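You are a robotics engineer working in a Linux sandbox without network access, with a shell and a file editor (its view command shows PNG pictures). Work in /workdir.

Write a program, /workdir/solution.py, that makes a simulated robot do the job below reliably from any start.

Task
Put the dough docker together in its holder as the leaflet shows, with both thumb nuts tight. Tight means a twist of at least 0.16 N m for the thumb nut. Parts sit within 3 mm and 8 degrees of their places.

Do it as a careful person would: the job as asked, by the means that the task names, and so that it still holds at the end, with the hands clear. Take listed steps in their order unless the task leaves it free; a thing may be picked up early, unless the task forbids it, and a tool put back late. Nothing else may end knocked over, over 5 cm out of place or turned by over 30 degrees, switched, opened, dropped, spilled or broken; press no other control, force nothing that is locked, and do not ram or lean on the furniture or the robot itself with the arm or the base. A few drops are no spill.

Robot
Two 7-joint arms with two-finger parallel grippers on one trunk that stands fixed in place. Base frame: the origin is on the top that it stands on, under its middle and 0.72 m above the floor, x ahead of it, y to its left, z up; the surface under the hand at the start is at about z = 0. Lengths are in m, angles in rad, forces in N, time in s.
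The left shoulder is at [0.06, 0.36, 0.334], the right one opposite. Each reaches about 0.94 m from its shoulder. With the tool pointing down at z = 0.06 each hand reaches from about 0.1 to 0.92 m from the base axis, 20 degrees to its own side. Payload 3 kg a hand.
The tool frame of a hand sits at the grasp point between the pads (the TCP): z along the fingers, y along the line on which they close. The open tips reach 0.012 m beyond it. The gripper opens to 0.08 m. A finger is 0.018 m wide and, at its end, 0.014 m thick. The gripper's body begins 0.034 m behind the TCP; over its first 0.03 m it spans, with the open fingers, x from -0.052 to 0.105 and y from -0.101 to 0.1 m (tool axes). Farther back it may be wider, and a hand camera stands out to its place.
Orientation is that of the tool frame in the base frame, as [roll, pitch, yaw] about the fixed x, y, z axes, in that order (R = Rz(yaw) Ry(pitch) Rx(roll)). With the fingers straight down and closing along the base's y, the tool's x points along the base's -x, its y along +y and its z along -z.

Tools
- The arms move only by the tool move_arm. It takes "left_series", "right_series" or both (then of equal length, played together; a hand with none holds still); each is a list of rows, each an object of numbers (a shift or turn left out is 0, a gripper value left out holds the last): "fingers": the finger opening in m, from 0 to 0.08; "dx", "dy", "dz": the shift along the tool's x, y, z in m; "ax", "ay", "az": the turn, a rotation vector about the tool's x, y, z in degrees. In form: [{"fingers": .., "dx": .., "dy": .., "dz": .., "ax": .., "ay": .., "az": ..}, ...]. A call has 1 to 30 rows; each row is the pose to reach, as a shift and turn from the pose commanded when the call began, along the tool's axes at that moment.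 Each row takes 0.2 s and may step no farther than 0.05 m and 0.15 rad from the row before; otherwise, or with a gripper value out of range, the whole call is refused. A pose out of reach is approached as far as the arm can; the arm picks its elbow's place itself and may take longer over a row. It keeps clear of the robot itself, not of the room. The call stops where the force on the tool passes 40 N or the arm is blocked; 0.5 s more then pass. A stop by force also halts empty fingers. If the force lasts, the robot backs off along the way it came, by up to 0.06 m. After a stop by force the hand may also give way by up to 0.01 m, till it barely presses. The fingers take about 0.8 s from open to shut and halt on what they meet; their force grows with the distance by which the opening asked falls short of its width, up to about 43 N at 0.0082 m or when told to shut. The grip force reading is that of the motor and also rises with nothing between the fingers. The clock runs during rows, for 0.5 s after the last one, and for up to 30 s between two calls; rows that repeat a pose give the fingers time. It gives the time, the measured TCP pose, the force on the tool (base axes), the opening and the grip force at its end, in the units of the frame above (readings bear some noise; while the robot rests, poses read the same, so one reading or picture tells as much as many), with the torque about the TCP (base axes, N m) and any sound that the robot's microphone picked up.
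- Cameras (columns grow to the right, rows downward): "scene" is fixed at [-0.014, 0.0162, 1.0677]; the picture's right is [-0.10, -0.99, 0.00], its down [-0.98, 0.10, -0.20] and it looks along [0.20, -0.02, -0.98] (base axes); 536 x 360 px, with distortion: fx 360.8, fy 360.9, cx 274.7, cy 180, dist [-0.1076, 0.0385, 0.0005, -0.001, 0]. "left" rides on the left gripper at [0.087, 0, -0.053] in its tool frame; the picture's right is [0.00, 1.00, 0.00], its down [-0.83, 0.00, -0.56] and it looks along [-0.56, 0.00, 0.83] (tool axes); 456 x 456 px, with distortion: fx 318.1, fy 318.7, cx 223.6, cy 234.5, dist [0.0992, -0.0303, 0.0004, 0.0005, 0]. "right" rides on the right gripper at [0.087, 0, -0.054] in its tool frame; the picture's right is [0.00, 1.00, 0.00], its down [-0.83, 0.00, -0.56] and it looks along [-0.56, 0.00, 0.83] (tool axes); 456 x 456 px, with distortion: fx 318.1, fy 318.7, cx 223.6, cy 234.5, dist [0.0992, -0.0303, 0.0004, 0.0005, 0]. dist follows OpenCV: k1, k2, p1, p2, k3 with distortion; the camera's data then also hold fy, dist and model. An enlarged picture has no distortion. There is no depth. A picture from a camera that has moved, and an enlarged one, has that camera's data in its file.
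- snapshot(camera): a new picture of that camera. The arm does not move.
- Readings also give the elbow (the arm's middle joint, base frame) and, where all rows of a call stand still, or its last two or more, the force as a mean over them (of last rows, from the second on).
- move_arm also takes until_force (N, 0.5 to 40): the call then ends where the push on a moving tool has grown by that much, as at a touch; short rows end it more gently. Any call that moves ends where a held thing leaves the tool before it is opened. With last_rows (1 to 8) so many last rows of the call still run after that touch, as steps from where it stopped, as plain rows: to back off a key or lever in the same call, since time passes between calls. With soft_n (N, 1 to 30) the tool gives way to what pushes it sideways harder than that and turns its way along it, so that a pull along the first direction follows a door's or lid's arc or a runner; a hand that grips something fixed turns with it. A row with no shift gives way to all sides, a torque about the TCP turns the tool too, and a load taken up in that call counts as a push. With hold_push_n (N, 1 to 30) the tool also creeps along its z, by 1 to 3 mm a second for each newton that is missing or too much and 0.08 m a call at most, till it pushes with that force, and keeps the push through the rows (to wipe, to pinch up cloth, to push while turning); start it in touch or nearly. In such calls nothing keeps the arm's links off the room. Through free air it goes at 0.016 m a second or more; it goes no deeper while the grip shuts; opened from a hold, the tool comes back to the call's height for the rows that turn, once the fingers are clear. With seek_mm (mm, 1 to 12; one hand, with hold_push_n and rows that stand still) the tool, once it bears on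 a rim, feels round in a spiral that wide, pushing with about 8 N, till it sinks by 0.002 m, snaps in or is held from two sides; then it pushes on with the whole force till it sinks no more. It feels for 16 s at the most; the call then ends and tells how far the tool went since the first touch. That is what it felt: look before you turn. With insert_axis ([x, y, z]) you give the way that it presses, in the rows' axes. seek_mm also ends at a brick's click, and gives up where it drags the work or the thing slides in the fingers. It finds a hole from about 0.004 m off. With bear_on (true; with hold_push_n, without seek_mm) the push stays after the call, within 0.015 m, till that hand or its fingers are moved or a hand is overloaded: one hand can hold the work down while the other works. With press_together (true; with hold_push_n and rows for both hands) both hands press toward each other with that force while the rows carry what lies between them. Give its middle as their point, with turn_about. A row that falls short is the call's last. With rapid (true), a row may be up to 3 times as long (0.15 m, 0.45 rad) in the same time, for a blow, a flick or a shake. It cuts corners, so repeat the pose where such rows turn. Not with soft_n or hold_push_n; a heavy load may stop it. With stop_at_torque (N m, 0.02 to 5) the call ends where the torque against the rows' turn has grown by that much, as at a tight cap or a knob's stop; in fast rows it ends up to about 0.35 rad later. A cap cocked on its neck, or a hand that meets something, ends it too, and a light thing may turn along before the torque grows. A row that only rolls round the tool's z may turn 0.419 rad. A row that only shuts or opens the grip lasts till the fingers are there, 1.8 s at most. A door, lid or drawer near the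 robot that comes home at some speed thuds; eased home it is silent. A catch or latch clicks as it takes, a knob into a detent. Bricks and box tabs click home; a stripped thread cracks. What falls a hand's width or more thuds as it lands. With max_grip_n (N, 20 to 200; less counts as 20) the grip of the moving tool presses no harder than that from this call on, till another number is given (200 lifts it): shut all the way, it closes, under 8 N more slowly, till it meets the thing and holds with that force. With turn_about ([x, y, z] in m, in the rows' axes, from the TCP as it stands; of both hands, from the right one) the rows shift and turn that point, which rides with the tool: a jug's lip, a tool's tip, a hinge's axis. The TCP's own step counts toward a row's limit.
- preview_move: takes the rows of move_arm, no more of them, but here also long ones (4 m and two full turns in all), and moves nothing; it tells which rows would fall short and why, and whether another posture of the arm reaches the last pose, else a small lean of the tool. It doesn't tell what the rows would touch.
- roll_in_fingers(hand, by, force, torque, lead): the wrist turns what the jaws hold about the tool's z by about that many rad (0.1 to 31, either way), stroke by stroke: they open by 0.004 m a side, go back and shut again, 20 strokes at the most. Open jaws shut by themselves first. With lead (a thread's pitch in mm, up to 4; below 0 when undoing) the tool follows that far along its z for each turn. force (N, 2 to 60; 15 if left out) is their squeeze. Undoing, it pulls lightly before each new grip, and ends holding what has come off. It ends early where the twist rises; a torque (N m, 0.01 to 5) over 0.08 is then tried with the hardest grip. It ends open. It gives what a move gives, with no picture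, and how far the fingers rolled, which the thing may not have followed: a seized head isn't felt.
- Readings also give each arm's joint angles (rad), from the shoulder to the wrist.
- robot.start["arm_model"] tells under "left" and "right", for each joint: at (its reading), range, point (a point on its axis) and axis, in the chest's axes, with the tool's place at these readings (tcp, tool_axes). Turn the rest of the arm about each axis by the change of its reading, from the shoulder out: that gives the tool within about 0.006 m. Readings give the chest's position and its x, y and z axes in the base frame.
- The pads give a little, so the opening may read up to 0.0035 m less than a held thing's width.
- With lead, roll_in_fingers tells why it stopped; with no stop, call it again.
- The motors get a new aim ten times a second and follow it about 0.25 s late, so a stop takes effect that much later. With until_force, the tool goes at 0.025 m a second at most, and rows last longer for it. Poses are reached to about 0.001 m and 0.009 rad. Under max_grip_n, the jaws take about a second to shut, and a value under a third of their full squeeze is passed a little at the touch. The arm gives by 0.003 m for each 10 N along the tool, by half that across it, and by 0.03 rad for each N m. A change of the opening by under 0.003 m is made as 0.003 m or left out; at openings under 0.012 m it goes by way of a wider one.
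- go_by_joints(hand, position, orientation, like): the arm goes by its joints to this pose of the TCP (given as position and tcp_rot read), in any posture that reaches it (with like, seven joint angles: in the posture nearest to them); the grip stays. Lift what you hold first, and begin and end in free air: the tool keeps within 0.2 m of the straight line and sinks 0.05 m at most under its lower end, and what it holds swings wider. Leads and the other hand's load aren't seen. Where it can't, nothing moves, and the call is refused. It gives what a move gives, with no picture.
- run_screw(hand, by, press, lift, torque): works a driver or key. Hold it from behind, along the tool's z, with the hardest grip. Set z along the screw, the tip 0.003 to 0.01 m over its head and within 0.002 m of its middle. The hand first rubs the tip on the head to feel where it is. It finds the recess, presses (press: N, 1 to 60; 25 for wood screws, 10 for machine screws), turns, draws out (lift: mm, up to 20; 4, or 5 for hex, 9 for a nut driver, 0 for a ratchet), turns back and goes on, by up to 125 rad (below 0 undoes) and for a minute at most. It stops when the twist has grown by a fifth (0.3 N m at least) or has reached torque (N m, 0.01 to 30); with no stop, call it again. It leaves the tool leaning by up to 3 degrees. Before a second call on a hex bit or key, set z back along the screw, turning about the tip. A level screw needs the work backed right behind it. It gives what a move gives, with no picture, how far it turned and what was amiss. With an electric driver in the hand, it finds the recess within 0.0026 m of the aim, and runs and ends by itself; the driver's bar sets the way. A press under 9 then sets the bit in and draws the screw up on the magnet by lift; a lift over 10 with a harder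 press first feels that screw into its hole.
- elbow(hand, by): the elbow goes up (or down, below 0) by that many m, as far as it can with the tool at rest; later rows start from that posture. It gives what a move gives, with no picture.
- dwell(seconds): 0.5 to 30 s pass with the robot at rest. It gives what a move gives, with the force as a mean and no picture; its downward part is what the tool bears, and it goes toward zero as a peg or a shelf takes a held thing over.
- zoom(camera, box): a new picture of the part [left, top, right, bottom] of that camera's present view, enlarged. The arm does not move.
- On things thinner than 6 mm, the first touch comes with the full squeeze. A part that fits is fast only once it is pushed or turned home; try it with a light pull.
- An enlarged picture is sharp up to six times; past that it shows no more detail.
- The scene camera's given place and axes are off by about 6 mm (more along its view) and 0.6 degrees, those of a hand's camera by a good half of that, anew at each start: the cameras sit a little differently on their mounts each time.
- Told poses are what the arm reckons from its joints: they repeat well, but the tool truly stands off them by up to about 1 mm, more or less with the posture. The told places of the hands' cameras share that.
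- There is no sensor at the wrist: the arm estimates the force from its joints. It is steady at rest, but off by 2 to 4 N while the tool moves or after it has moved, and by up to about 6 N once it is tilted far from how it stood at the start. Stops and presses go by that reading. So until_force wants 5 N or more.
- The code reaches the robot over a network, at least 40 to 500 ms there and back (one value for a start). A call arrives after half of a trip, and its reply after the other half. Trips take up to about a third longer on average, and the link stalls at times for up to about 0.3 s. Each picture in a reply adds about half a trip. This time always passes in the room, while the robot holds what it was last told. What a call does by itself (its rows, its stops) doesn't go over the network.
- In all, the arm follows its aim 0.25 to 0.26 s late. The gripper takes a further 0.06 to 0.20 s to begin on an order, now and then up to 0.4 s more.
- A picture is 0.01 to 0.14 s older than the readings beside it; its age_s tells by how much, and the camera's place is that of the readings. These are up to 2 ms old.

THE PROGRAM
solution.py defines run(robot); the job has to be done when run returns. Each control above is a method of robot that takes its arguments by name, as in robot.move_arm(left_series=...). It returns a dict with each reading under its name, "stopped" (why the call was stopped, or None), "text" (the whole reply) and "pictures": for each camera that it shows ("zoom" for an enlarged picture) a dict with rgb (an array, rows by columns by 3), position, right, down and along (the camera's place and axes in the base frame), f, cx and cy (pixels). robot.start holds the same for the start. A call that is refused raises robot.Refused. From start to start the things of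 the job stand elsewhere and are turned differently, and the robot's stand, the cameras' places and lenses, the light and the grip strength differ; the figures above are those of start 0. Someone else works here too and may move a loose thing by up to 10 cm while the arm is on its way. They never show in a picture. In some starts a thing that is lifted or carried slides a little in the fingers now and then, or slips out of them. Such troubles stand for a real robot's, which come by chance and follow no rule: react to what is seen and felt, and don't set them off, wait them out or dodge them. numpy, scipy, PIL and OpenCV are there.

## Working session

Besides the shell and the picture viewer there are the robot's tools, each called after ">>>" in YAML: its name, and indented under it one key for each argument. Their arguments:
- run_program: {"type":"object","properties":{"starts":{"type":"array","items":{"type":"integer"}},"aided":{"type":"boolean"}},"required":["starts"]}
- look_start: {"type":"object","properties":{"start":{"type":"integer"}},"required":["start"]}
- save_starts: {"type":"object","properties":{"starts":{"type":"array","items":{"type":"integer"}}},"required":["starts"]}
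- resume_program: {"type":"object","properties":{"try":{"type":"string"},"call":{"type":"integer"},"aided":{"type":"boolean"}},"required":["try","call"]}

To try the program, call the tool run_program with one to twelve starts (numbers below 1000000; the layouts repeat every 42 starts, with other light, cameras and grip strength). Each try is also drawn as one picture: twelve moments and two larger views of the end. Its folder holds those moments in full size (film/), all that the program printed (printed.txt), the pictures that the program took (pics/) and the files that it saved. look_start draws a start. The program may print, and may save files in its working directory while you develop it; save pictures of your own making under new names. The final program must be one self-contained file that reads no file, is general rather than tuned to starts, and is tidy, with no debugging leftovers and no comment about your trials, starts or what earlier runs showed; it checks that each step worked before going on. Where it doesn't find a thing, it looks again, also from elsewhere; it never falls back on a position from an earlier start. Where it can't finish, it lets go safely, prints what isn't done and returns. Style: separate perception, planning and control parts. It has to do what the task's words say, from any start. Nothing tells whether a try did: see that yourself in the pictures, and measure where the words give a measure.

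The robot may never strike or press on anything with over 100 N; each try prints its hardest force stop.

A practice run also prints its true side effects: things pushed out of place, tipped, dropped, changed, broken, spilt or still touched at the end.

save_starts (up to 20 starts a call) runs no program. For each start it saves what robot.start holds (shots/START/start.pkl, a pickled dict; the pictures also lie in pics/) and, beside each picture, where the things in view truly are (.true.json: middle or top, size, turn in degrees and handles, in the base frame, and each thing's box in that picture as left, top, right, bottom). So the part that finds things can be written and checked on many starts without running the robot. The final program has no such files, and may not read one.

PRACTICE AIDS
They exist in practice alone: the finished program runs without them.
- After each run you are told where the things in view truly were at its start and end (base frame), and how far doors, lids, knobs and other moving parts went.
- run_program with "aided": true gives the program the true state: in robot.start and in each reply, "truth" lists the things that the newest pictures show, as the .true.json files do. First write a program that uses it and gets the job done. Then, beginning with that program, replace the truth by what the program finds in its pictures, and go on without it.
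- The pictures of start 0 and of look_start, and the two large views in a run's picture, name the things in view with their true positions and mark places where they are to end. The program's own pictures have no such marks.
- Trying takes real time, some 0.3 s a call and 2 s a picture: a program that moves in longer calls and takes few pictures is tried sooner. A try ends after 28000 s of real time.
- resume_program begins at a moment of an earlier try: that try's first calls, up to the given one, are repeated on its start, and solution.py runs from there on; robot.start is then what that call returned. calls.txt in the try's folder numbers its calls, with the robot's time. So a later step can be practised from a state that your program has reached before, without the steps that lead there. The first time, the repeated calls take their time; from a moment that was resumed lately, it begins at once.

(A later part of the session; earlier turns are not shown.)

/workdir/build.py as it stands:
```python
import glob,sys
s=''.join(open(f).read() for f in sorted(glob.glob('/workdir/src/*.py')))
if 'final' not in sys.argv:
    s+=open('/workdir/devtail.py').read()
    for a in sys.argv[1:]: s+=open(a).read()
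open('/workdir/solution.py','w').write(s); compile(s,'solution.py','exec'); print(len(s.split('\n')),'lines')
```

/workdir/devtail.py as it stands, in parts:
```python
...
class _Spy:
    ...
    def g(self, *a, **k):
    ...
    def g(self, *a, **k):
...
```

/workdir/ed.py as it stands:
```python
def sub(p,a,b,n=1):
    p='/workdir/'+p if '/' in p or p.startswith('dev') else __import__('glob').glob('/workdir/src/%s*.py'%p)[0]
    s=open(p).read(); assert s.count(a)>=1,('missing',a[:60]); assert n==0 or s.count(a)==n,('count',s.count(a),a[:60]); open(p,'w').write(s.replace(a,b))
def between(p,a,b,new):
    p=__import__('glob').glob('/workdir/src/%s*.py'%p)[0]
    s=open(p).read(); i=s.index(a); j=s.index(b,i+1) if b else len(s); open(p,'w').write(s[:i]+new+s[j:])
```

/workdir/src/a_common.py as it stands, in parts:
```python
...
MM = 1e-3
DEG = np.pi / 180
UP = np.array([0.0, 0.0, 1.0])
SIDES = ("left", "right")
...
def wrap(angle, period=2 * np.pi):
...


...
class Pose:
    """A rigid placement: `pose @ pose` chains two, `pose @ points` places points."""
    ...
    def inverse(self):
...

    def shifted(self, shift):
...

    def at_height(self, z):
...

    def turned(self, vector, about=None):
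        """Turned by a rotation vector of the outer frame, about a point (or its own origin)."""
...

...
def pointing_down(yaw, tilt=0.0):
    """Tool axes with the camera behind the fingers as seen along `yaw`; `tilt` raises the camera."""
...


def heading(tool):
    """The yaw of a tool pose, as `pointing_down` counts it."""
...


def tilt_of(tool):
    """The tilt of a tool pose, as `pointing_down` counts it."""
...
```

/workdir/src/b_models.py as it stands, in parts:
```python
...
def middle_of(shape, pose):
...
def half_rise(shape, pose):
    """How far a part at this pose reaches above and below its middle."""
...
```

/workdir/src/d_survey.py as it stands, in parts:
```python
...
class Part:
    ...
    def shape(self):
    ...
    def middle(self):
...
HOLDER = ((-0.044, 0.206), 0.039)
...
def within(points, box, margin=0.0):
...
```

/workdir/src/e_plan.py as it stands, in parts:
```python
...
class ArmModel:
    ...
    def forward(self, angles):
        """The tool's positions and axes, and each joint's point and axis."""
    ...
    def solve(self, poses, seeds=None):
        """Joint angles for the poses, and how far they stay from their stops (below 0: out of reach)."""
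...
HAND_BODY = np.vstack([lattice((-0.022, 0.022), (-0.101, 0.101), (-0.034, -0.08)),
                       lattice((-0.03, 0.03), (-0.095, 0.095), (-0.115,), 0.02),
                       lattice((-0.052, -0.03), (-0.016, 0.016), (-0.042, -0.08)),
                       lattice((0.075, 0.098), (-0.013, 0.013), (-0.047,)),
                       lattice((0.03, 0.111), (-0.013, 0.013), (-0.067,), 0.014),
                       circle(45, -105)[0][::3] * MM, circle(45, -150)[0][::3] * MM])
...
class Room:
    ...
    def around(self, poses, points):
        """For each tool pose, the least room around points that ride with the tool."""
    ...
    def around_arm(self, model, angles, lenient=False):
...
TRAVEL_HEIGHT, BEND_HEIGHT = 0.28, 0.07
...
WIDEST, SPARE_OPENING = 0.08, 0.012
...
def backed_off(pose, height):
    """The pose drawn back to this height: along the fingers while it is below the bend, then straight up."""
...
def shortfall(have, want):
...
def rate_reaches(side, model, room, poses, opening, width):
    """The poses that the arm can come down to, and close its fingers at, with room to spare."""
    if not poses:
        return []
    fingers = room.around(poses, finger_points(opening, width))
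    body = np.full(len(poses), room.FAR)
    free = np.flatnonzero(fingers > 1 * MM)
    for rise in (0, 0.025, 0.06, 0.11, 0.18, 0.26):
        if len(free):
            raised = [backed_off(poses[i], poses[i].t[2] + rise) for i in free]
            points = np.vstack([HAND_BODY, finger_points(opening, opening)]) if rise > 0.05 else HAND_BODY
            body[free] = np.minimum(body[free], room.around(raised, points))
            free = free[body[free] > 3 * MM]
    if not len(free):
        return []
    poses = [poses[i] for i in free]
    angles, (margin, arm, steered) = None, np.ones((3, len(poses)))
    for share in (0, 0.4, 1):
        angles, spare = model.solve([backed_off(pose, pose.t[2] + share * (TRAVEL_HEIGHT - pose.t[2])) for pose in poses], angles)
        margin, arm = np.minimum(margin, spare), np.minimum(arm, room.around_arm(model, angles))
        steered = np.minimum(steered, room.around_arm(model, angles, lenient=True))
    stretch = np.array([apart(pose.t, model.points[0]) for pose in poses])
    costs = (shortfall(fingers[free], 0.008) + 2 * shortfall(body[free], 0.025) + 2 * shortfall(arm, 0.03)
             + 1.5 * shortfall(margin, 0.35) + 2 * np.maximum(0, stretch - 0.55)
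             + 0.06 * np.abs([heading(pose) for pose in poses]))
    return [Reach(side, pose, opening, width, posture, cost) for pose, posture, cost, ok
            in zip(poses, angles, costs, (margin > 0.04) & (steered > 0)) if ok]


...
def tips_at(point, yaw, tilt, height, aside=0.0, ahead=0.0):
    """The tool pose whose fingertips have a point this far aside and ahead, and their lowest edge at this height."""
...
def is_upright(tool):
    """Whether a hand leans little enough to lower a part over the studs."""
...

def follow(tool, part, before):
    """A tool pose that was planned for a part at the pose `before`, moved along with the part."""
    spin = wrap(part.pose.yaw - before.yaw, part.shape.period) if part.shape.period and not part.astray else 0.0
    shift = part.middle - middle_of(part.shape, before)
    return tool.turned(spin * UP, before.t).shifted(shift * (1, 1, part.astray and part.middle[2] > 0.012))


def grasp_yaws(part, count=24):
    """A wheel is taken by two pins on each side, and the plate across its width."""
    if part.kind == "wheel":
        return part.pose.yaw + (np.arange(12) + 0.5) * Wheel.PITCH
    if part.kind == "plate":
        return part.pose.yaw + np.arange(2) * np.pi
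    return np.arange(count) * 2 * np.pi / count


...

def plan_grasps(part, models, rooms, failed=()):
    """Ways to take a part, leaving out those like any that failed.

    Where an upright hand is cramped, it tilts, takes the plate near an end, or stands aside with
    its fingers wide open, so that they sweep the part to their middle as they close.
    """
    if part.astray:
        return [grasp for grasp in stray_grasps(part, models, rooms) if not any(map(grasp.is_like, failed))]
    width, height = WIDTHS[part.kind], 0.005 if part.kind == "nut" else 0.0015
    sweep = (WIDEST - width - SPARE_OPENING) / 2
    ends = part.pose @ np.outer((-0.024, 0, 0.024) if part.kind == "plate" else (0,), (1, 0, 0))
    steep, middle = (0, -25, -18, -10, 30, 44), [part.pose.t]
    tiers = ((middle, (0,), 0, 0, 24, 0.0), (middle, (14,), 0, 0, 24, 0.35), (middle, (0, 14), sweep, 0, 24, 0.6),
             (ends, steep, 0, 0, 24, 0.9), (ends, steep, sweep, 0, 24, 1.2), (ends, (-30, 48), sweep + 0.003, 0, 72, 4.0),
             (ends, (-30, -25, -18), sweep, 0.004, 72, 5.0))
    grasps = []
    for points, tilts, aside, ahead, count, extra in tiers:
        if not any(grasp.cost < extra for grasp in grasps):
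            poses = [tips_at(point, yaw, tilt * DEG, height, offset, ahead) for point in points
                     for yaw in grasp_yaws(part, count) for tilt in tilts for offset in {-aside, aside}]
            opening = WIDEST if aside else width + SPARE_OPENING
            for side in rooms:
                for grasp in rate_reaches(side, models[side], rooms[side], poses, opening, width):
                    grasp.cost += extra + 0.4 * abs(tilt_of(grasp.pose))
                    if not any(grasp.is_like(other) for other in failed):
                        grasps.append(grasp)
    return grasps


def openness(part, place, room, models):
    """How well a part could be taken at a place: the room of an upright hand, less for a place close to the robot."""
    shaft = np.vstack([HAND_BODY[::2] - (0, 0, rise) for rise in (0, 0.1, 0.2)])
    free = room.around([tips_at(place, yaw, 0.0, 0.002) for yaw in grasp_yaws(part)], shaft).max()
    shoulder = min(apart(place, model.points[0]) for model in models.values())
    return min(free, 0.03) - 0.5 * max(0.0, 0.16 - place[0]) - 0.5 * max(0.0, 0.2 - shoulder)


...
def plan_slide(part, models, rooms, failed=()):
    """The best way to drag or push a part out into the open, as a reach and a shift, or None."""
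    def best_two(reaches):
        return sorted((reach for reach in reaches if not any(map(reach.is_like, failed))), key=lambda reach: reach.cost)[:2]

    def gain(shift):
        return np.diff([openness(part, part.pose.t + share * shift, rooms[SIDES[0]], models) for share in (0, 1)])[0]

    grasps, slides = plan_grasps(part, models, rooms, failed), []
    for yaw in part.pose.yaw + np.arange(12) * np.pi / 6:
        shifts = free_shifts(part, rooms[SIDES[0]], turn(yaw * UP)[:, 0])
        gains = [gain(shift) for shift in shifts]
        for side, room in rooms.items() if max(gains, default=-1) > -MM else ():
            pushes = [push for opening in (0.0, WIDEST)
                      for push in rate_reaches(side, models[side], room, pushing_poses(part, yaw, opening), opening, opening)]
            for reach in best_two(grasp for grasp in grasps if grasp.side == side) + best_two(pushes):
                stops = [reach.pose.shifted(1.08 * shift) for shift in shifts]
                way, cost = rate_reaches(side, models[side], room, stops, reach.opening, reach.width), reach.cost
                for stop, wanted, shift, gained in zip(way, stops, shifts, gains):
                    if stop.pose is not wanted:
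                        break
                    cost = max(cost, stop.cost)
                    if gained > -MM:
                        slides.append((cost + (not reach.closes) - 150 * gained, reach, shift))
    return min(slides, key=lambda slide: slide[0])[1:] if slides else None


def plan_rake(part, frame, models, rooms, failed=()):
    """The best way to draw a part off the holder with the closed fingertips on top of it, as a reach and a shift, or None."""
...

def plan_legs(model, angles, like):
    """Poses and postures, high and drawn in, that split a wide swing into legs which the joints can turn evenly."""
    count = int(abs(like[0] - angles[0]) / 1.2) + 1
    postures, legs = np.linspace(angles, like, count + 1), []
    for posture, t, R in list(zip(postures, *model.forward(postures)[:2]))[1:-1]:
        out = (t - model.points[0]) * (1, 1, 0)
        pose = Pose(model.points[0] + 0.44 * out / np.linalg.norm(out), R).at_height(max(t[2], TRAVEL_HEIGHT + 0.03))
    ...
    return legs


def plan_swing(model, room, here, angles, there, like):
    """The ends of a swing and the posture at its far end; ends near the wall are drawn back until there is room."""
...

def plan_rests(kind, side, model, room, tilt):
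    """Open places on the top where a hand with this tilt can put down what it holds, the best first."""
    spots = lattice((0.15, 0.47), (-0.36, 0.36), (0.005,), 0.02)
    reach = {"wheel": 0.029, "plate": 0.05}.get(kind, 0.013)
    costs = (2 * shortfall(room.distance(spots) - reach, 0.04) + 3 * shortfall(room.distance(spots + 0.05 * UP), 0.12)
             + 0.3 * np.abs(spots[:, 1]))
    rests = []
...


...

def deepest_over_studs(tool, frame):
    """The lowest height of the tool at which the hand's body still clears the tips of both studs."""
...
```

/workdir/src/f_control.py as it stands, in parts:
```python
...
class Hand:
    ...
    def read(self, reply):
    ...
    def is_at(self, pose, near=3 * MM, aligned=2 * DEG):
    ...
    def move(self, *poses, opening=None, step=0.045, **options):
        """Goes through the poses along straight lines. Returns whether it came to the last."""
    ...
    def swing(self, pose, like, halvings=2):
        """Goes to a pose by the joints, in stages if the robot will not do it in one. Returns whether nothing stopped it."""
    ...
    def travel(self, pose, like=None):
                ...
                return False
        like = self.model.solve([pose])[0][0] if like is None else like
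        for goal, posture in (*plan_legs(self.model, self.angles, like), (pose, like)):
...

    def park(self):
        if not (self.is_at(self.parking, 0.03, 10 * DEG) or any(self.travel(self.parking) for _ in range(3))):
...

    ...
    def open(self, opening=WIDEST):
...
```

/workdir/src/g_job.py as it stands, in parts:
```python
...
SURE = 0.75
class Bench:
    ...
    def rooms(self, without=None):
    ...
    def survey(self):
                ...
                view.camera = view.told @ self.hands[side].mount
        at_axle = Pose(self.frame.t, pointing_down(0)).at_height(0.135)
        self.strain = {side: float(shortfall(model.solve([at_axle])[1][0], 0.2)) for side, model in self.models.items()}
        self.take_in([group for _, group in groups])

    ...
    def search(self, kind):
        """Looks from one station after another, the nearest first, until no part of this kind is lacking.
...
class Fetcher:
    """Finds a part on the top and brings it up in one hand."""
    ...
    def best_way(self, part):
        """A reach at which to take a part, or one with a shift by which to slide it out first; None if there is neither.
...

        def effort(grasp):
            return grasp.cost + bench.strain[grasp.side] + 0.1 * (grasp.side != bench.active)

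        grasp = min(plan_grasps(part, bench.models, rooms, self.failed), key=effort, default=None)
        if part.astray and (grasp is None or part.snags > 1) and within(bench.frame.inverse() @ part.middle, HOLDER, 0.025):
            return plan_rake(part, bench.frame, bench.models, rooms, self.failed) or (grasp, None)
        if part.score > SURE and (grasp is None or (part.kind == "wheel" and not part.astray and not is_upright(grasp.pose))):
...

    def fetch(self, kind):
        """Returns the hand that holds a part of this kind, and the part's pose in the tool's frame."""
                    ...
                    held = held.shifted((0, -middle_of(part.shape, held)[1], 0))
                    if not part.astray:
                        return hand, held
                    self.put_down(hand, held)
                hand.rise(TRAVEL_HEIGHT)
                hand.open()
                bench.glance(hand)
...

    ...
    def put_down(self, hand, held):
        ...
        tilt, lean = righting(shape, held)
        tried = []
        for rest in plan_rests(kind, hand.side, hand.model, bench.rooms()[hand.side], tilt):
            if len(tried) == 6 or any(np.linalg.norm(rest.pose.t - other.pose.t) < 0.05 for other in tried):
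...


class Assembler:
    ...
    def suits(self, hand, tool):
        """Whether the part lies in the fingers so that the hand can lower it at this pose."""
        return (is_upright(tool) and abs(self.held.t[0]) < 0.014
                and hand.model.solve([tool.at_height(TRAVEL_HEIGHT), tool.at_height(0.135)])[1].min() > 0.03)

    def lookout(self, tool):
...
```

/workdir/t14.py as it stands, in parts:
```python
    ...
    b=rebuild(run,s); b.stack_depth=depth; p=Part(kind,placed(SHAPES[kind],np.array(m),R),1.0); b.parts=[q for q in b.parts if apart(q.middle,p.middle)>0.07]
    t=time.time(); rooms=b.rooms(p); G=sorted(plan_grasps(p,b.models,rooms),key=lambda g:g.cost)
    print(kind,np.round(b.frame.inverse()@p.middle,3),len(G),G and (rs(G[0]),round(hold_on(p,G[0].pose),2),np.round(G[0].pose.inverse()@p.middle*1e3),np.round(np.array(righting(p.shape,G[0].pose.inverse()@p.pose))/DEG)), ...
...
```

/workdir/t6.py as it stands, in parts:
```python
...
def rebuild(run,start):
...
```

```bash
cd /workdir && grep -c "OTHER\|WIDE" runs/029_*/dev.log runs/030_*/dev.log | tr '\n' ' '; grep -h "OTHER\|WIDE" runs/030_*/dev.log | cut -c1-150 | head; cat > st1.py <<'E'
import re,glob,sys,numpy as np
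rows=[]
for f in sorted(sum((glob.glob('runs/%s*/dev.log'%r) for r in sys.argv[1:]),[])):
    L=open(f).read().split('\n')
    for i,l in enumerate(L):
        m=re.search(r'fit (collar|wheel|spacer|plate|nut) (\S+) \[(\S+), (\S+), (\S+)\]',l)
        if m and float(m.group(5))<25 and i+1<len(L):
            n=re.search(r'move (\w) \[(\S+), (\S+), (\S+)\] h(\S+) t(\S+) w(\S+) F \[(\S+), (\S+), (\S+)\].*until_force\': 8',L[i+1])
            p=re.search(r'move (\w) .* F \[(\S+), (\S+), (\S+)\]',L[i-1])
            if n and p:
                H={'collar':9,'wheel':9,'spacer':10,'plate':10,'nut':16}[m.group(1)]
                rows.append((f.split('/')[1],m.group(1),n.group(1),float(m.group(5))-H,float(n.group(4)),float(n.group(6)),float(n.group(10))-float(p.group(4)),'stopped' in L[i+1],float(n.group(2)),float(n.group(3))))
dz=np.array([r[3] for r in rows]); print(len(rows),'dz mean %.2f sd %.2f'%(dz.mean(),dz.std()),np.percentile(dz,[1,10,50,90,99]))
for k in ('collar','wheel','spacer','plate','nut'):
    d=np.array([r[3] for r in rows if r[1]==k]); print(k,len(d),'%.2f %.2f'%(d.mean(),d.std()))
for r in rows:
    if r[7] or r[6]>2.0: print(r[:3],np.round(r[3:7],1),r[7:],)
for lo,hi in((-3,0),(0,0.5),(0.5,1),(1,1.5),(1.5,4)):
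    s=[r for r in rows if lo<=r[3]<hi]; print(lo,hi,len(s),'stops',sum(r[7] for r in s),'dF %.2f'%np.mean([r[6] for r in s]))
E
python3 st1.py 025 029 030
```

```text
runs/029_start23/dev.log:0 runs/029_start24/dev.log:0 runs/029_start26/dev.log:0 runs/029_start29/dev.log:0 runs/030_start1/dev.log:0 runs/030_start16/dev.log:0 runs/030_start17/dev.log:0 runs/030_start20/dev.log:0 runs/030_start21/dev.log:0 runs/030_start25/dev.log:0 runs/030_start35/dev.log:0 runs/030_start41/dev.log:0 runs/030_start6/dev.log:0 458 dz mean 0.71 sd 0.69 [-0.543  0.1    0.7    1.3    1.8  ]
collar 63 0.99 1.42
wheel 191 0.65 0.36
spacer 148 0.78 0.45
plate 21 -0.33 0.29
nut 35 0.89 0.43
('025_start18', 'spacer', 'r') [ 0.9 13.2  0.   2.2] (False, 466.2, -209.8)
('025_start18', 'nut', 'l') [ 1.3 16.7 -0.1  2.2] (False, 242.2, -147.9)
('025_start18', 'nut', 'l') [ 1.3 17.3  0.   2.6] (False, 404.3, -167.3)
('025_start22', 'spacer', 'l') [ 0.6 13.  -0.1  3.2] (False, 251.8, -271.2)
('029_start24', 'wheel', 'l') [ 0.3 13.7  0.2  2.3] (False, 225.6, -133.4)
('029_start26', 'spacer', 'l') [ 0.9 13.7  0.2  2.1] (False, 207.7, -86.8)
('030_start1', 'spacer', 'r') [  1.5  15.1 -18.2  -1.1] (True, 294.7, 2.0)
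('030_start1', 'wheel', 'l') [ 0.6 16.5 48.1  2.2] (False, 151.6, 247.3)
('030_start1', 'nut', 'l') [ 1.  19.4 14.   2.4] (False, 160.6, -140.1)
('030_start17', 'spacer', 'r') [ 1.7 15.1 13.7 -0.3] (True, 282.9, 175.6)
('030_start17', 'wheel', 'r') [ 1.7 13.4  0.   2.4] (False, 138.9, 196.7)
('030_start21', 'plate', 'r') [-0.7 16.1 44.2  2.1] (False, 85.5, -206.3)
('030_start35', 'spacer', 'l') [ 0.4 17.  44.1  2.2] (False, 71.2, -177.0)
('030_start6', 'spacer', 'r') [ 0.7 13.9  0.1  2.1] (False, 317.5, 227.6)
-3 0 32 stops 0 dF 0.18
0 0.5 102 stops 0 dF 0.06
0.5 1 201 stops 0 dF 0.10
1 1.5 100 stops 0 dF 0.03
1.5 4 21 stops 2 dF 0.08
```

```bash
cd /workdir && cat > t15.py <<'E'
from t6 import *
b=rebuild('030_start16',16)
print(b.frame.t,b.models['right'].limits.round(2))
for side,m in b.models.items():
    for yaw in (-15,0,15):
        tool=Pose(b.frame.t,pointing_down(yaw*DEG))
        a,mg=m.solve([tool.at_height(0.28),tool.at_height(0.2),tool.at_height(0.135)]); print(side,yaw,mg.round(3),a[:,3].round(2),m.points[0].round(3))
b=rebuild('030_start20',20)
m=b.models['right']; room=b.rooms()['right']
for t,h,tl in (((-5.9,-206.5,16.4),150,44),((5.1,-187.9,16.4),165,44),((33.2,-196.0,16.4),60,44)):
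    pose=Pose(np.array(t)*MM,pointing_down(h*DEG,tl*DEG)); angles=None
    for share in (0,0.4,1):
        angles,sp=m.solve([backed_off(pose,pose.t[2]+share*(0.28-pose.t[2]))],angles)
        print(share,angles.round(2),sp.round(2),room.around_arm(m,angles).round(3),room.around([backed_off(pose,pose.t[2]+share*(0.28-pose.t[2]))],HAND_BODY).round(3))
    print(backed_off(pose,0.28).t)
E
python3 t15.py
```

```text
[ 0.2302 -0.0795  0.1638] [[-2.86 -1.73 -0.9   0.1  -2.86 -0.58 -3.65]
 [ 2.86  1.73  0.9   2.97  2.86  3.12  2.08]]
left -15 [0.569 0.492 0.469] [2.4  2.47 2.5 ] [0.06  0.36  0.334]
left 0 [0.569 0.492 0.469] [2.4  2.47 2.5 ] [0.06  0.36  0.334]
left 15 [0.569 0.492 0.469] [2.4  2.47 2.5 ] [0.06  0.36  0.334]
right -15 [0.152 0.048 0.015] [2.81 2.92 2.95] [ 0.06  -0.36   0.334]
right 0 [0.152 0.048 0.015] [2.81 2.92 2.95] [ 0.06  -0.36   0.334]
right 15 [0.152 0.048 0.015] [2.81 2.92 2.95] [ 0.06  -0.36   0.334]
0 [[ 2.18  0.29 -0.01  2.89 -0.46  0.73  0.02]] [0.08] [0.021] [0.026]
0.4 [[ 2.24 -0.07  0.05  2.83 -0.24  1.14 -0.14]] [0.14] [0.012] [0.026]
1 [[ 2.28 -0.5   0.05  2.71 -0.19  1.67 -0.25]] [0.26] [0.024] [0.026]
[-0.05072627 -0.18061954  0.28      ]
0 [[ 2.16  0.29  0.    2.89 -0.75  0.74  0.04]] [0.08] [0.013] [0.013]
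0.4 [[ 2.28 -0.11  0.08  2.87 -0.39  1.1  -0.22]] [0.1] [0.026] [0.036]
1 [[ 2.35 -0.55  0.06  2.76 -0.31  1.63 -0.4 ]] [0.21] [0.046] [0.036]
[-0.04489721 -0.17450329  0.28      ]
0 [[ 1.52  0.29  0.    2.9   0.5   0.73 -0.03]] [0.07] [0.024] [0.018]
0.4 [[ 1.45 -0.08 -0.06  2.84  0.25  1.14  0.14]] [0.13] [0.05] [0.01]
1 [[ 1.41 -0.51 -0.05  2.72  0.2   1.67  0.27]] [0.25] [0.05] [0.01]
[ 0.05908046 -0.15117373  0.28      ]
```

```bash
cd /workdir && python3 - <<'E'
from ed import *
between('e','def follow(','def grasp_yaws','''def follow(tool, part, before):
    """A tool pose that was planned for a part at the pose `before`, moved along with the part.

    A part on the top that seems to lie high shows that the hand is lower than it reckons.
    """
    spin = wrap(part.pose.yaw - before.yaw, part.shape.period) if part.shape.period and not part.astray else 0.0
    shift = part.middle - middle_of(part.shape, before)
    if not part.astray or part.middle[2] < 0.012:
        shift[2] = np.clip(part.middle[2] - half_rise(part.shape, part.pose) - 0.3 * MM, 0, 2 * MM) * (not part.astray)
    return tool.turned(spin * UP, before.t).shifted(shift)


''')
sub('e','''    if not part.astray or part.middle[2] < 0.012:
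        shift[2] = np.clip(part.middle[2] - half_rise(part.shape, part.pose) - 0.3 * MM, 0, 2 * MM) * (not part.astray)
''','''    if not part.astray:
        shift[2] = np.clip(part.pose.t[2] - (part.shape.height + 0.3) * MM, 0, 2 * MM)
    elif part.middle[2] < 0.012:
        shift[2] = 0.0
''')
sub('e','''def plan_grasps(part, models, rooms, failed=()):
    """Ways to take a part, leaving out those like any that failed.
''','''def plan_grasps(part, models, rooms, failed, strain):
    """Ways to take a part, leaving out those like any that failed; each costs its side's strain more.
''')
between('e','''        if not any(grasp.cost < extra for grasp in grasps):''','def openness','''        poses = [tips_at(point, yaw, tilt * DEG, height, offset, ahead) for point in points
                 for yaw in grasp_yaws(part, count) for tilt in tilts for offset in {-aside, aside}]
        for side in rooms:
            if not any(grasp.cost < extra + strain[side] for grasp in grasps):
                for grasp in rate_reaches(side, models[side], rooms[side], poses, WIDEST if aside else width + SPARE_OPENING, width):
                    grasp.cost += extra + strain[side] + 0.4 * abs(tilt_of(grasp.pose))
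                    if not any(map(grasp.is_like, failed)):
                        grasps.append(grasp)
    return grasps


''')
sub('e','plan_grasps(part, models, rooms, failed), []','plan_grasps(part, models, rooms, failed, dict.fromkeys(SIDES, 0.0)), []')
sub('g','''
        def effort(grasp):
            return grasp.cost + bench.strain[grasp.side] + 0.1 * (grasp.side != bench.active)

        grasp = min(plan_grasps(part, bench.models, rooms, self.failed), key=effort, default=None)
''','''        grasp = min(plan_grasps(part, bench.models, rooms, self.failed, bench.strain),
                    key=lambda grasp: grasp.cost + 0.1 * (grasp.side != bench.active), default=None)
''')
sub('g','''        at_axle = Pose(self.frame.t, pointing_down(0)).at_height(0.135)
        self.strain = {side: float(shortfall(model.solve([at_axle])[1][0], 0.2)) for side, model in self.models.items()}
''','''        for side, model in self.models.items():
            margin = margin_at_studs(model, Pose(self.frame.t, pointing_down(0)))
            self.strain[side] = shortfall(margin, 0.2) if margin > 0 else 2.0
''')
sub('g','''        return (is_upright(tool) and abs(self.held.t[0]) < 0.014
                and hand.model.solve([tool.at_height(TRAVEL_HEIGHT), tool.at_height(0.135)])[1].min() > 0.03)
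''','''        return is_upright(tool) and abs(self.held.t[0]) < 0.014 and margin_at_studs(hand.model, tool) > 0
''')
sub('e','def deepest_over_studs','''def margin_at_studs(model, tool):
    """How much play the joints have left as the hand comes down over a stud; below zero it cannot."""
    return model.solve([tool.at_height(TRAVEL_HEIGHT), tool.at_height(0.135)])[1].min() - 0.03


def deepest_over_studs''')
sub('e','''def plan_rests(kind, side, model, room, tilt):
    """Open places on the top where a hand with this tilt can put down what it holds, the best first."""
''','''def plan_rests(kind, side, model, room, tilt, taker):
    """Open places on the top where a hand with this tilt can put down what it holds for the arm `taker`, the best first."""
''')
sub('e','''             + 0.3 * np.abs(spots[:, 1]))''','''             + 0.3 * np.abs(spots[:, 1]) + 20 * np.maximum(0, 0.35 - np.linalg.norm((spots - taker.points[0])[:, :2], axis=1)))''')
sub('g','''        tried = []
        for rest in plan_rests(kind, hand.side, hand.model, bench.rooms()[hand.side], tilt):''','''        taker, tried = bench.models[min(SIDES, key=lambda side: (bench.strain[side], side != hand.side))], []
        for rest in plan_rests(kind, hand.side, hand.model, bench.rooms()[hand.side], tilt, taker):''')
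# arcs near the trunk
sub('e','def plan_legs','''def plan_arc(model, pose, angles):
    """Poses from this one out to the front of the robot, and the posture at the last.

    Near the trunk the arm turns about its shoulder alone, lest the hand cut across the trunk.
    """
    shoulder, axis = model.points[0], model.axes[0]
    out = pose.t - shoulder
    inward = np.arctan2(out[1], out[0]) * axis[2]
    turns = np.linspace(0, 1.0 - inward, 5) if inward > 1.3 else [0.0]
    return [pose.turned(angle * axis, shoulder) for angle in turns], angles + turns[-1] * np.eye(7)[0]


def plan_legs''')
between('f','        like = self.model.solve([pose])[0][0] if like is None else like','    def park','''        arc, like = plan_arc(self.model, pose, self.model.solve([pose])[0][0] if like is None else like)
        if not self.is_at(pose, 0.03, 20 * DEG):
            self.move(*plan_arc(self.model, self.pose, self.angles)[0][1:])
            for goal, posture in (*plan_legs(self.model, self.angles, like), (arc[-1], like)):
                start, stop, posture = plan_swing(self.model, self.room, self.pose, self.angles, goal, posture)
                if not self.is_at(start):
                    self.move(start, step=0.03)
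                if not self.swing(stop, posture):
                    return False
            self.move(*arc[-2::-1])
        if not self.is_at(pose, 0.01):
            self.move(pose, step=0.02)
        return self.is_at(pose, 0.01, 5 * DEG)

''')
E
sed -n '/def travel/,/def park/p' src/f_control.py; cat t5.py
```

```text
    def travel(self, pose, like=None):
        """Goes high over the top to a pose. Returns whether it is there."""
        self.rise(TRAVEL_HEIGHT)
        if self.pose.t[2] < TRAVEL_HEIGHT - 0.04:
            away = (self.pose.t - self.model.points[0]) * (1, 1, 0)
            if not self.move(self.pose.shifted(0.04 * away / np.linalg.norm(away)).at_height(TRAVEL_HEIGHT), step=self.GENTLE_STEP):
                return False
        arc, like = plan_arc(self.model, pose, self.model.solve([pose])[0][0] if like is None else like)
        if not self.is_at(pose, 0.03, 20 * DEG):
            self.move(*plan_arc(self.model, self.pose, self.angles)[0][1:])
            for goal, posture in (*plan_legs(self.model, self.angles, like), (arc[-1], like)):
                start, stop, posture = plan_swing(self.model, self.room, self.pose, self.angles, goal, posture)
                if not self.is_at(start):
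                    self.move(start, step=0.03)
                if not self.swing(stop, posture):
                    return False
            self.move(*arc[-2::-1])
        if not self.is_at(pose, 0.01):
            self.move(pose, step=0.02)
        return self.is_at(pose, 0.01, 5 * DEG)

    def park(self):
from t4 import *
FR[12]=np.array([0.28,0.07]); FR[33]=FR[34]=np.array([0.28,-0.03])
import sys,collections; C=collections.Counter(); t0=time.time()
class R: pass
def rs(g): return (g.side,round(heading(g.pose)/DEG),round(tilt_of(g.pose)/DEG),round(g.opening,3),round(g.width,3),round(float(g.cost),1))
for s in (eval(sys.argv[1]) if len(sys.argv)>1 else range(42)):
    st,T,models,parts,frame=scene(s); A=frame.t; pts=[]
    rb=R(); rb.start=st; hands={h:Hand(rb,h,None) for h in SIDES}
    for dx,h in ((0.0,0.09),(0.075,0.09),(0.145,0.126)):
        pts.append(lattice((A[0]+dx-0.024,A[0]+dx+0.024),(A[1]+0.326,A[1]+0.374),np.arange(0,h,0.006),0.006))
    leaf=[t for t in T if 'docker leaflet' in t['name']]
    if leaf:
        L=upright(leaf[0]['centre'][:2]+[0],(leaf[0]['yaw']+90)*DEG)
        for z in np.arange(0,0.24,0.006): pts.append(L@lattice((-0.089+z*0.62,-0.08+z*0.62),(-0.21,0.21),(z,),0.006))
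    tree=cKDTree(np.vstack(pts))
    for p in parts:
        top=dict(nut=0.17,plate=0.144,collar=0.135,spacer=0.08,wheel=0.06)[p.kind]
        blocks=robot_blocks(models.values())+wall_blocks(frame)+holder_blocks(frame,top)+[block_of(o) for o in parts if o is not p]
        rooms={h:Room(blocks,tree,hands[o].parked_balls) for h,o in (SIDES,SIDES[::-1])}
        keep=p.pose
        for it in range(6):
            G=sorted(plan_grasps(p,models,rooms),key=lambda g:g.cost)
            C[round(tilt_of(G[0].pose)/DEG) if G else None]+=it==0
            need=not G or (p.kind=='wheel' and abs(tilt_of(G[0].pose))>0.27)
            if need or it or G[0].cost>2.8:
                print('   '*(it>0),s,p.kind,np.round(p.pose.t[:2],3),np.round(p.pose.t[:2]-A[:2],3),G and rs(G[0]),end=' ')
                S=need and plan_slide(p,models,rooms)
                print('slide',S and (rs(S[0]),S[1][:2].round(3)) if need else '',flush=True)
            if not need or not S: break
            p.pose=p.pose.shifted(S[1])
        p.pose=keep
print([(k,v) for k,v in C.items() if not isinstance(k,tuple)], time.time()-t0)
```

```bash
cd /workdir && sed -i 's/plan_grasps(p,models,rooms)/plan_grasps(p,models,rooms,(),dict(left=0,right=0))/' t5.py && sed -i 's/plan_grasps(p,b.models,rooms)/plan_grasps(p,b.models,rooms,(),dict(left=0,right=0))/' t14.py && python3 build.py && cat > t15.py <<'E'
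from t6 import *
import time
b=rebuild('030_start16',16)
for side, model in b.models.items():
    margin = margin_at_studs(model, Pose(b.frame.t, pointing_down(0))); b.strain[side] = shortfall(margin, 0.2) if margin > 0 else 2.0
print(b.strain); b.active='left'; F=Fetcher(b)
def rs(g): return g and (g.side,np.round(g.pose.t*1e3).tolist(),round(heading(g.pose)/DEG),round(tilt_of(g.pose)/DEG),round(float(g.cost),1))
for p in b.parts:
    t=time.time(); r=F.best_way(p); print(p.kind,p.pose.t.round(3),rs(r[0]),r[1],'%.1f'%(time.time()-t))
r=plan_rests('wheel','right',b.models['right'],b.rooms()['right'],0,b.models['left']); print([rs(x) for x in r[:3]])
b=rebuild('030_start20',20); m=b.models['right']
pose=backed_off(Pose(np.array((-5.9,-206.5,16.4))*MM,pointing_down(150*DEG,44*DEG)),0.28); like=m.solve([pose])[0][0]
arc,q=plan_arc(m,pose,like); print(like.round(2),q.round(2),arc[-1].t,m.forward(q[None])[0], b.rooms()['right'].around(arc,HAND_BODY))
E
python3 t15.py; python3 t14.py 2>&1 | cut -c1-200
```

```text
2277 lines
{'left': np.float64(0.0), 'right': 2.0}
spacer [ 0.168 -0.164  0.01 ] ('left', [190.0, -160.0, 15.0], -75, 14, 0.8) None 3.4
spacer [ 0.455 -0.009  0.01 ] ('left', [455.0, -9.0, 14.0], -165, 0, 0.5) None 0.3
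spacer [ 0.191 -0.331  0.01 ] ('left', [211.0, -343.0, 16.0], 45, 44, 2.5) None 6.5
spacer [ 0.267 -0.266  0.01 ] ('left', [267.0, -266.0, 14.0], -15, 0, 0.2) None 0.9
spacer [0.161 0.002 0.01 ] ('left', [161.0, 2.0, 14.0], -45, 0, 1.1) None 0.9
plate [ 0.4   -0.306  0.009] ('left', [380.0, -307.0, 14.0], -86, 0, 1.5) None 1.5
wheel [0.085 0.171 0.009] ('right', [84.0, 165.0, 16.0], 143, -18, 1.6) [ 0.05562716 -0.02248598  0.        ] 7.2
nut [ 0.271 -0.2    0.016] ('left', [273.0, -201.0, 19.0], -45, 14, 0.6) None 1.4
collar [ 0.339 -0.224  0.009] ('left', [339.0, -224.0, 14.0], 15, 0, 0.3) None 0.8
collar [ 0.31  -0.137  0.009] ('left', [310.0, -141.0, 16.0], 90, -25, 1.5) None 1.7
wheel [0.578 0.051 0.009] ('left', [576.0, 57.0, 16.0], 1, -14, 0.1) [-0.00080772  0.07999592  0.        ] 15.1
wheel [0.169 0.067 0.009] ('left', [171.0, 66.0, 15.0], -33, 14, 1.0) None 1.0
wheel [ 0.083 -0.06   0.009] ('left', [87.0, -59.0, 16.0], 10, 30, 3.0) [0.01152112 0.01634821 0.        ] 9.6
wheel [0.278 0.04  0.009] ('left', [278.0, 40.0, 14.0], -56, 0, 0.3) None 0.1
nut [ 0.077 -0.18   0.016] ('left', [81.0, -178.0, 20.0], 30, 30, 2.7) None 8.9
wheel [0.207 0.156 0.009] ('right', [207.0, 156.0, 14.0], 73, 0, 0.1) [ 0.01998576 -0.00075463  0.        ] 9.6
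spacer [0.491 0.392 0.01 ] None None 0.5
nut [ 0.496 -0.365  0.016] None None 0.5
[('right', [410.0, 100.0, 15.0], 0, 0, 0.1), ('right', [390.0, 100.0, 15.0], 0, 0, 0.1), ('right', [390.0, 80.0, 15.0], 0, 0, 0.1)]
[ 2.19 -0.5   0.14  2.71 -0.16  1.66 -0.29] [ 1.06 -0.5   0.14  2.71 -0.16  1.66 -0.29] [ 0.17411685 -0.18257381  0.28      ] [[ 0.17411685 -0.18257381  0.28      ]] [ 0.02561417 -0.00401286  0.00358579  0.05273794  0.09243534]
collar [ 0.048 -0.034 -0.138] 0 [] 6.7s
    rake (('left', [283.0, -25.0, 42.0], -120, 48, 1.8), array([ 0.   , -0.02 , -0.003])) 9.2s
collar [ 0.059 -0.056 -0.151] 0 [] 0.3s
    rake (('left', [339.0, 10.0, 28.0], -90, 48, 0.2), array([-0.   , -0.02 , -0.003])) 2.8s
spacer [ 0.115  0.035 -0.148] 0 [] 0.6s
    rake (('right', [395.0, 107.0, 31.0], 90, 48, 0.8), array([ 0.   ,  0.02 , -0.003])) 0.4s
spacer [ 0.036  0.021 -0.138] 0 [] 1.7s
    rake None 1.1s
wheel [ 0.08   0.03  -0.138] 0 [] 0.5s
    rake (('right', [367.0, 103.0, 42.0], 90, 48, 1.2), array([-0.   ,  0.038, -0.003])) 0.5s
spacer [ 0.052 -0.    -0.014] 2644 (('right', [333.0, 71.0, 156.0], 45, 6, 0.7), np.float64(1.0), array([ 0., -0.,  6.]), array([6., 0.])) 26.1s
    rake None 1.8s
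nut [ 0.019 -0.12  -0.156] 251 (('left', [300.0, -53.0, 16.0], -90, 48, 10.3), np.float64(0.67), array([-4.,  0.,  8.]), array([-30., 102.])) 15.3s
    rake (('left', [303.0, -51.0, 24.0], -30, 48, 0.0), array([ 0.   , -0.02 , -0.003])) 20.5s
nut [ 0.019 -0.12  -0.151] 4 (('left', [297.0, -51.0, 21.0], -165, 48, 15.6), np.float64(0.67), array([-4.,  0.,  8.]), array([48., 90.])) 5.9s
    rake (('left', [303.0, -51.0, 29.0], -30, 48, 0.0), array([ 0.   , -0.02 , -0.003])) 21.2s
wheel [ 0.02  -0.05  -0.137] 4 (('left', [300.0, 17.0, 30.0], -90, 48, 4.3), np.float64(1.0), array([0., 0., 4.]), array([-30.,  39.])) 1.3s
    rake (('left', [301.0, 17.0, 43.0], -75, 48, 0.1), array([ 0.   , -0.02 , -0.003])) 5.6s
plate [ 0.119 -0.061 -0.152] 47 (('right', [398.0, 4.0, 16.0], 75, -18, 1.3), np.float64(1.0), array([-5., -0.,  5.]), array([-6.,  1.])) 7.1s
    rake (('left', [400.0, 11.0, 28.0], -90, 33, 0.6), array([ 0.   , -0.02 , -0.003])) 7.5s
```

```bash
cd /workdir && python3 - <<'E'
from ed import *
sub('e','''            in zip(poses, angles, costs, (margin > 0.04) & (steered > 0)) if ok]
''','''            in zip(poses, angles, costs, (margin > 0.04) & (steered > 0)) if ok and arc_is_clear(model, room, pose, posture)]


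def arc_is_clear(model, room, pose, angles):
    arc = plan_arc(model, backed_off(pose, TRAVEL_HEIGHT), angles)[0]
    return len(arc) == 1 or room.around(arc, HAND_BODY).min() > 3 * MM
''')
between('g','''        grasp = min(plan_grasps(part, bench.models''','''    def fetch(self''','''
        def gives_no_hold(grasp):
            return part.kind == "wheel" and not part.astray and not is_upright(grasp.pose)

        grasp = min(plan_grasps(part, bench.models, rooms, self.failed, bench.strain), default=None,
                    key=lambda grasp: (gives_no_hold(grasp), grasp.cost + 0.1 * (grasp.side != bench.active)))
        if part.astray and (grasp is None or part.snags > 1) and within(bench.frame.inverse() @ part.middle, HOLDER, 0.025):
            return plan_rake(part, bench.frame, bench.models, rooms, self.failed) or (grasp, None)
        if part.score > SURE and (grasp is None or gives_no_hold(grasp)):
            return plan_slide(part, bench.models, rooms, self.failed) or (grasp, None)
        return grasp, None

''')
E
python3 build.py && cat >> t15.py <<'E'
for side, model in b.models.items():
    margin = margin_at_studs(model, Pose(b.frame.t, pointing_down(0))); b.strain[side] = shortfall(margin, 0.2) if margin > 0 else 2.0
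print(b.strain); b.active='left'; F=Fetcher(b)
for p in b.parts:
    t=time.time(); r=F.best_way(p); print(p.kind,p.pose.t.round(3),rs(r[0]),r[1],'%.1f'%(time.time()-t))
E
python3 t15.py | cut -c1-150 | grep -v "^spacer \[0.4\|^collar"
```

```text
2286 lines
{'left': np.float64(0.0), 'right': 2.0}
spacer [ 0.168 -0.164  0.01 ] ('left', [190.0, -160.0, 15.0], -75, 14, 0.8) None 3.9
spacer [ 0.455 -0.009  0.01 ] ('left', [455.0, -9.0, 14.0], -165, 0, 0.5) None 0.3
spacer [ 0.191 -0.331  0.01 ] ('left', [211.0, -343.0, 16.0], 45, 44, 2.5) None 7.1
spacer [ 0.267 -0.266  0.01 ] ('left', [267.0, -266.0, 14.0], -15, 0, 0.2) None 0.9
spacer [0.161 0.002 0.01 ] ('left', [161.0, 2.0, 14.0], -45, 0, 1.1) None 1.1
plate [ 0.4   -0.306  0.009] ('left', [380.0, -307.0, 14.0], -86, 0, 1.5) None 1.5
wheel [0.085 0.171 0.009] ('right', [87.0, 169.0, 15.0], -37, 14, 4.2) None 1.3
nut [ 0.271 -0.2    0.016] ('left', [273.0, -201.0, 19.0], -45, 14, 0.6) None 1.4
wheel [0.578 0.051 0.009] ('left', [574.0, 47.0, 14.0], -44, 0, 2.6) None 1.0
wheel [0.169 0.067 0.009] ('left', [171.0, 66.0, 15.0], -33, 14, 1.0) None 1.0
wheel [ 0.083 -0.06   0.009] ('left', [87.0, -59.0, 16.0], 10, 30, 3.0) [0.01152112 0.01634821 0.        ] 9.3
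wheel [0.278 0.04  0.009] ('left', [278.0, 40.0, 14.0], -56, 0, 0.3) None 0.1
nut [ 0.077 -0.18   0.016] ('left', [81.0, -178.0, 20.0], 30, 30, 2.7) None 8.5
wheel [0.207 0.156 0.009] ('right', [207.0, 156.0, 14.0], 73, 0, 2.1) None 1.3
nut [ 0.496 -0.365  0.016] None None 0.5
[('right', [410.0, 100.0, 15.0], 0, 0, 0.1), ('right', [390.0, 100.0, 15.0], 0, 0, 0.1), ('right', [390.0, 80.0, 15.0], 0, 0, 0.1)]
[ 2.19 -0.5   0.14  2.71 -0.16  1.66 -0.29] [ 1.06 -0.5   0.14  2.71 -0.16  1.66 -0.29] [ 0.17411685 -0.18257381  0.28      ] [[ 0.17411685 -0.1825738
{'left': np.float64(0.0), 'right': 2.0}
nut [ 0.494 -0.042  0.016] ('left', [494.0, -42.0, 17.0], -105, 0, 0.5) None 0.3
spacer [ 0.232 -0.352  0.01 ] ('left', [236.0, -348.0, 16.0], 45, 44, 1.9) None 10.3
spacer [ 0.279 -0.348  0.01 ] ('left', [281.0, -325.0, 15.0], 0, 14, 1.0) None 8.8
spacer [ 0.265 -0.206  0.01 ] ('left', [267.0, -208.0, 15.0], -45, 14, 0.7) None 3.4
plate [ 0.339 -0.175  0.009] ('left', [292.0, -150.0, 17.0], 90, -25, 0.2) [-6.11944369e-05 -3.99999532e-02  0.00000000e+00] 23.5
spacer [ 0.426 -0.231  0.01 ] ('left', [426.0, -231.0, 14.0], 0, 0, 0.3) None 0.3
wheel [0.415 0.037 0.009] ('left', [415.0, 37.0, 14.0], -80, 0, 0.1) None 0.1
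wheel [0.25  0.058 0.009] ('left', [251.0, 56.0, 15.0], -63, 14, 0.5) None 0.2
wheel [0.342 0.132 0.009] ('left', [343.0, 131.0, 15.0], -47, 14, 0.5) None 0.2
wheel [0.118 0.093 0.009] ('left', [123.0, 90.0, 15.0], -104, 14, 2.2) None 1.1
wheel [ 0.147 -0.01   0.009] ('left', [147.0, -10.0, 14.0], -175, 0, 2.4) None 1.3
wheel [0.217 0.184 0.009] ('right', [216.0, 183.0, 15.0], -131, 14, 3.5) None 0.8
spacer [ 0.012 -0.189  0.01 ] ('right', [35.0, -195.0, 16.0], 60, 44, 5.5) None 22.0
nut [ 0.219 -0.214  0.016] ('left', [219.0, -214.0, 17.0], 0, 0, 0.1) None 0.9
```

```bash
cd /workdir && python3 - <<'E'
from ed import *
sub('g','key=lambda grasp: (gives_no_hold(grasp), grasp.cost + 0.1 * (grasp.side != bench.active)))','key=lambda grasp: grasp.cost + 1.1 * gives_no_hold(grasp) + 0.1 * (grasp.side != bench.active))')
E
python3 build.py && python3 t15.py | cut -c1-150 | grep "^wheel"
```

```text
2286 lines
wheel [0.085 0.171 0.009] ('right', [84.0, 165.0, 16.0], 143, -18, 1.6) [ 0.05562716 -0.02248598  0.        ] 7.2
wheel [0.578 0.051 0.009] ('left', [576.0, 57.0, 16.0], 1, -14, 0.1) [-0.00080772  0.07999592  0.        ] 14.2
wheel [0.169 0.067 0.009] ('left', [171.0, 66.0, 15.0], -33, 14, 1.0) None 1.0
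wheel [ 0.083 -0.06   0.009] ('left', [87.0, -59.0, 16.0], 10, 30, 3.0) [0.01152112 0.01634821 0.        ] 9.7
wheel [0.278 0.04  0.009] ('left', [278.0, 40.0, 14.0], -56, 0, 0.3) None 0.1
wheel [0.207 0.156 0.009] ('right', [207.0, 156.0, 14.0], 73, 0, 2.1) None 1.4
wheel [0.415 0.037 0.009] ('left', [415.0, 37.0, 14.0], -80, 0, 0.1) None 0.1
wheel [0.25  0.058 0.009] ('left', [251.0, 56.0, 15.0], -63, 14, 0.5) None 0.2
wheel [0.342 0.132 0.009] ('left', [343.0, 131.0, 15.0], -47, 14, 0.5) None 0.2
wheel [0.118 0.093 0.009] ('left', [123.0, 90.0, 15.0], -104, 14, 2.2) None 1.1
wheel [ 0.147 -0.01   0.009] ('left', [147.0, -10.0, 14.0], -175, 0, 2.4) None 1.3
wheel [0.217 0.184 0.009] ('right', [216.0, 182.0, 16.0], 79, -18, 1.2) [-0.04973364 -0.03356435  0.        ] 8.8
```

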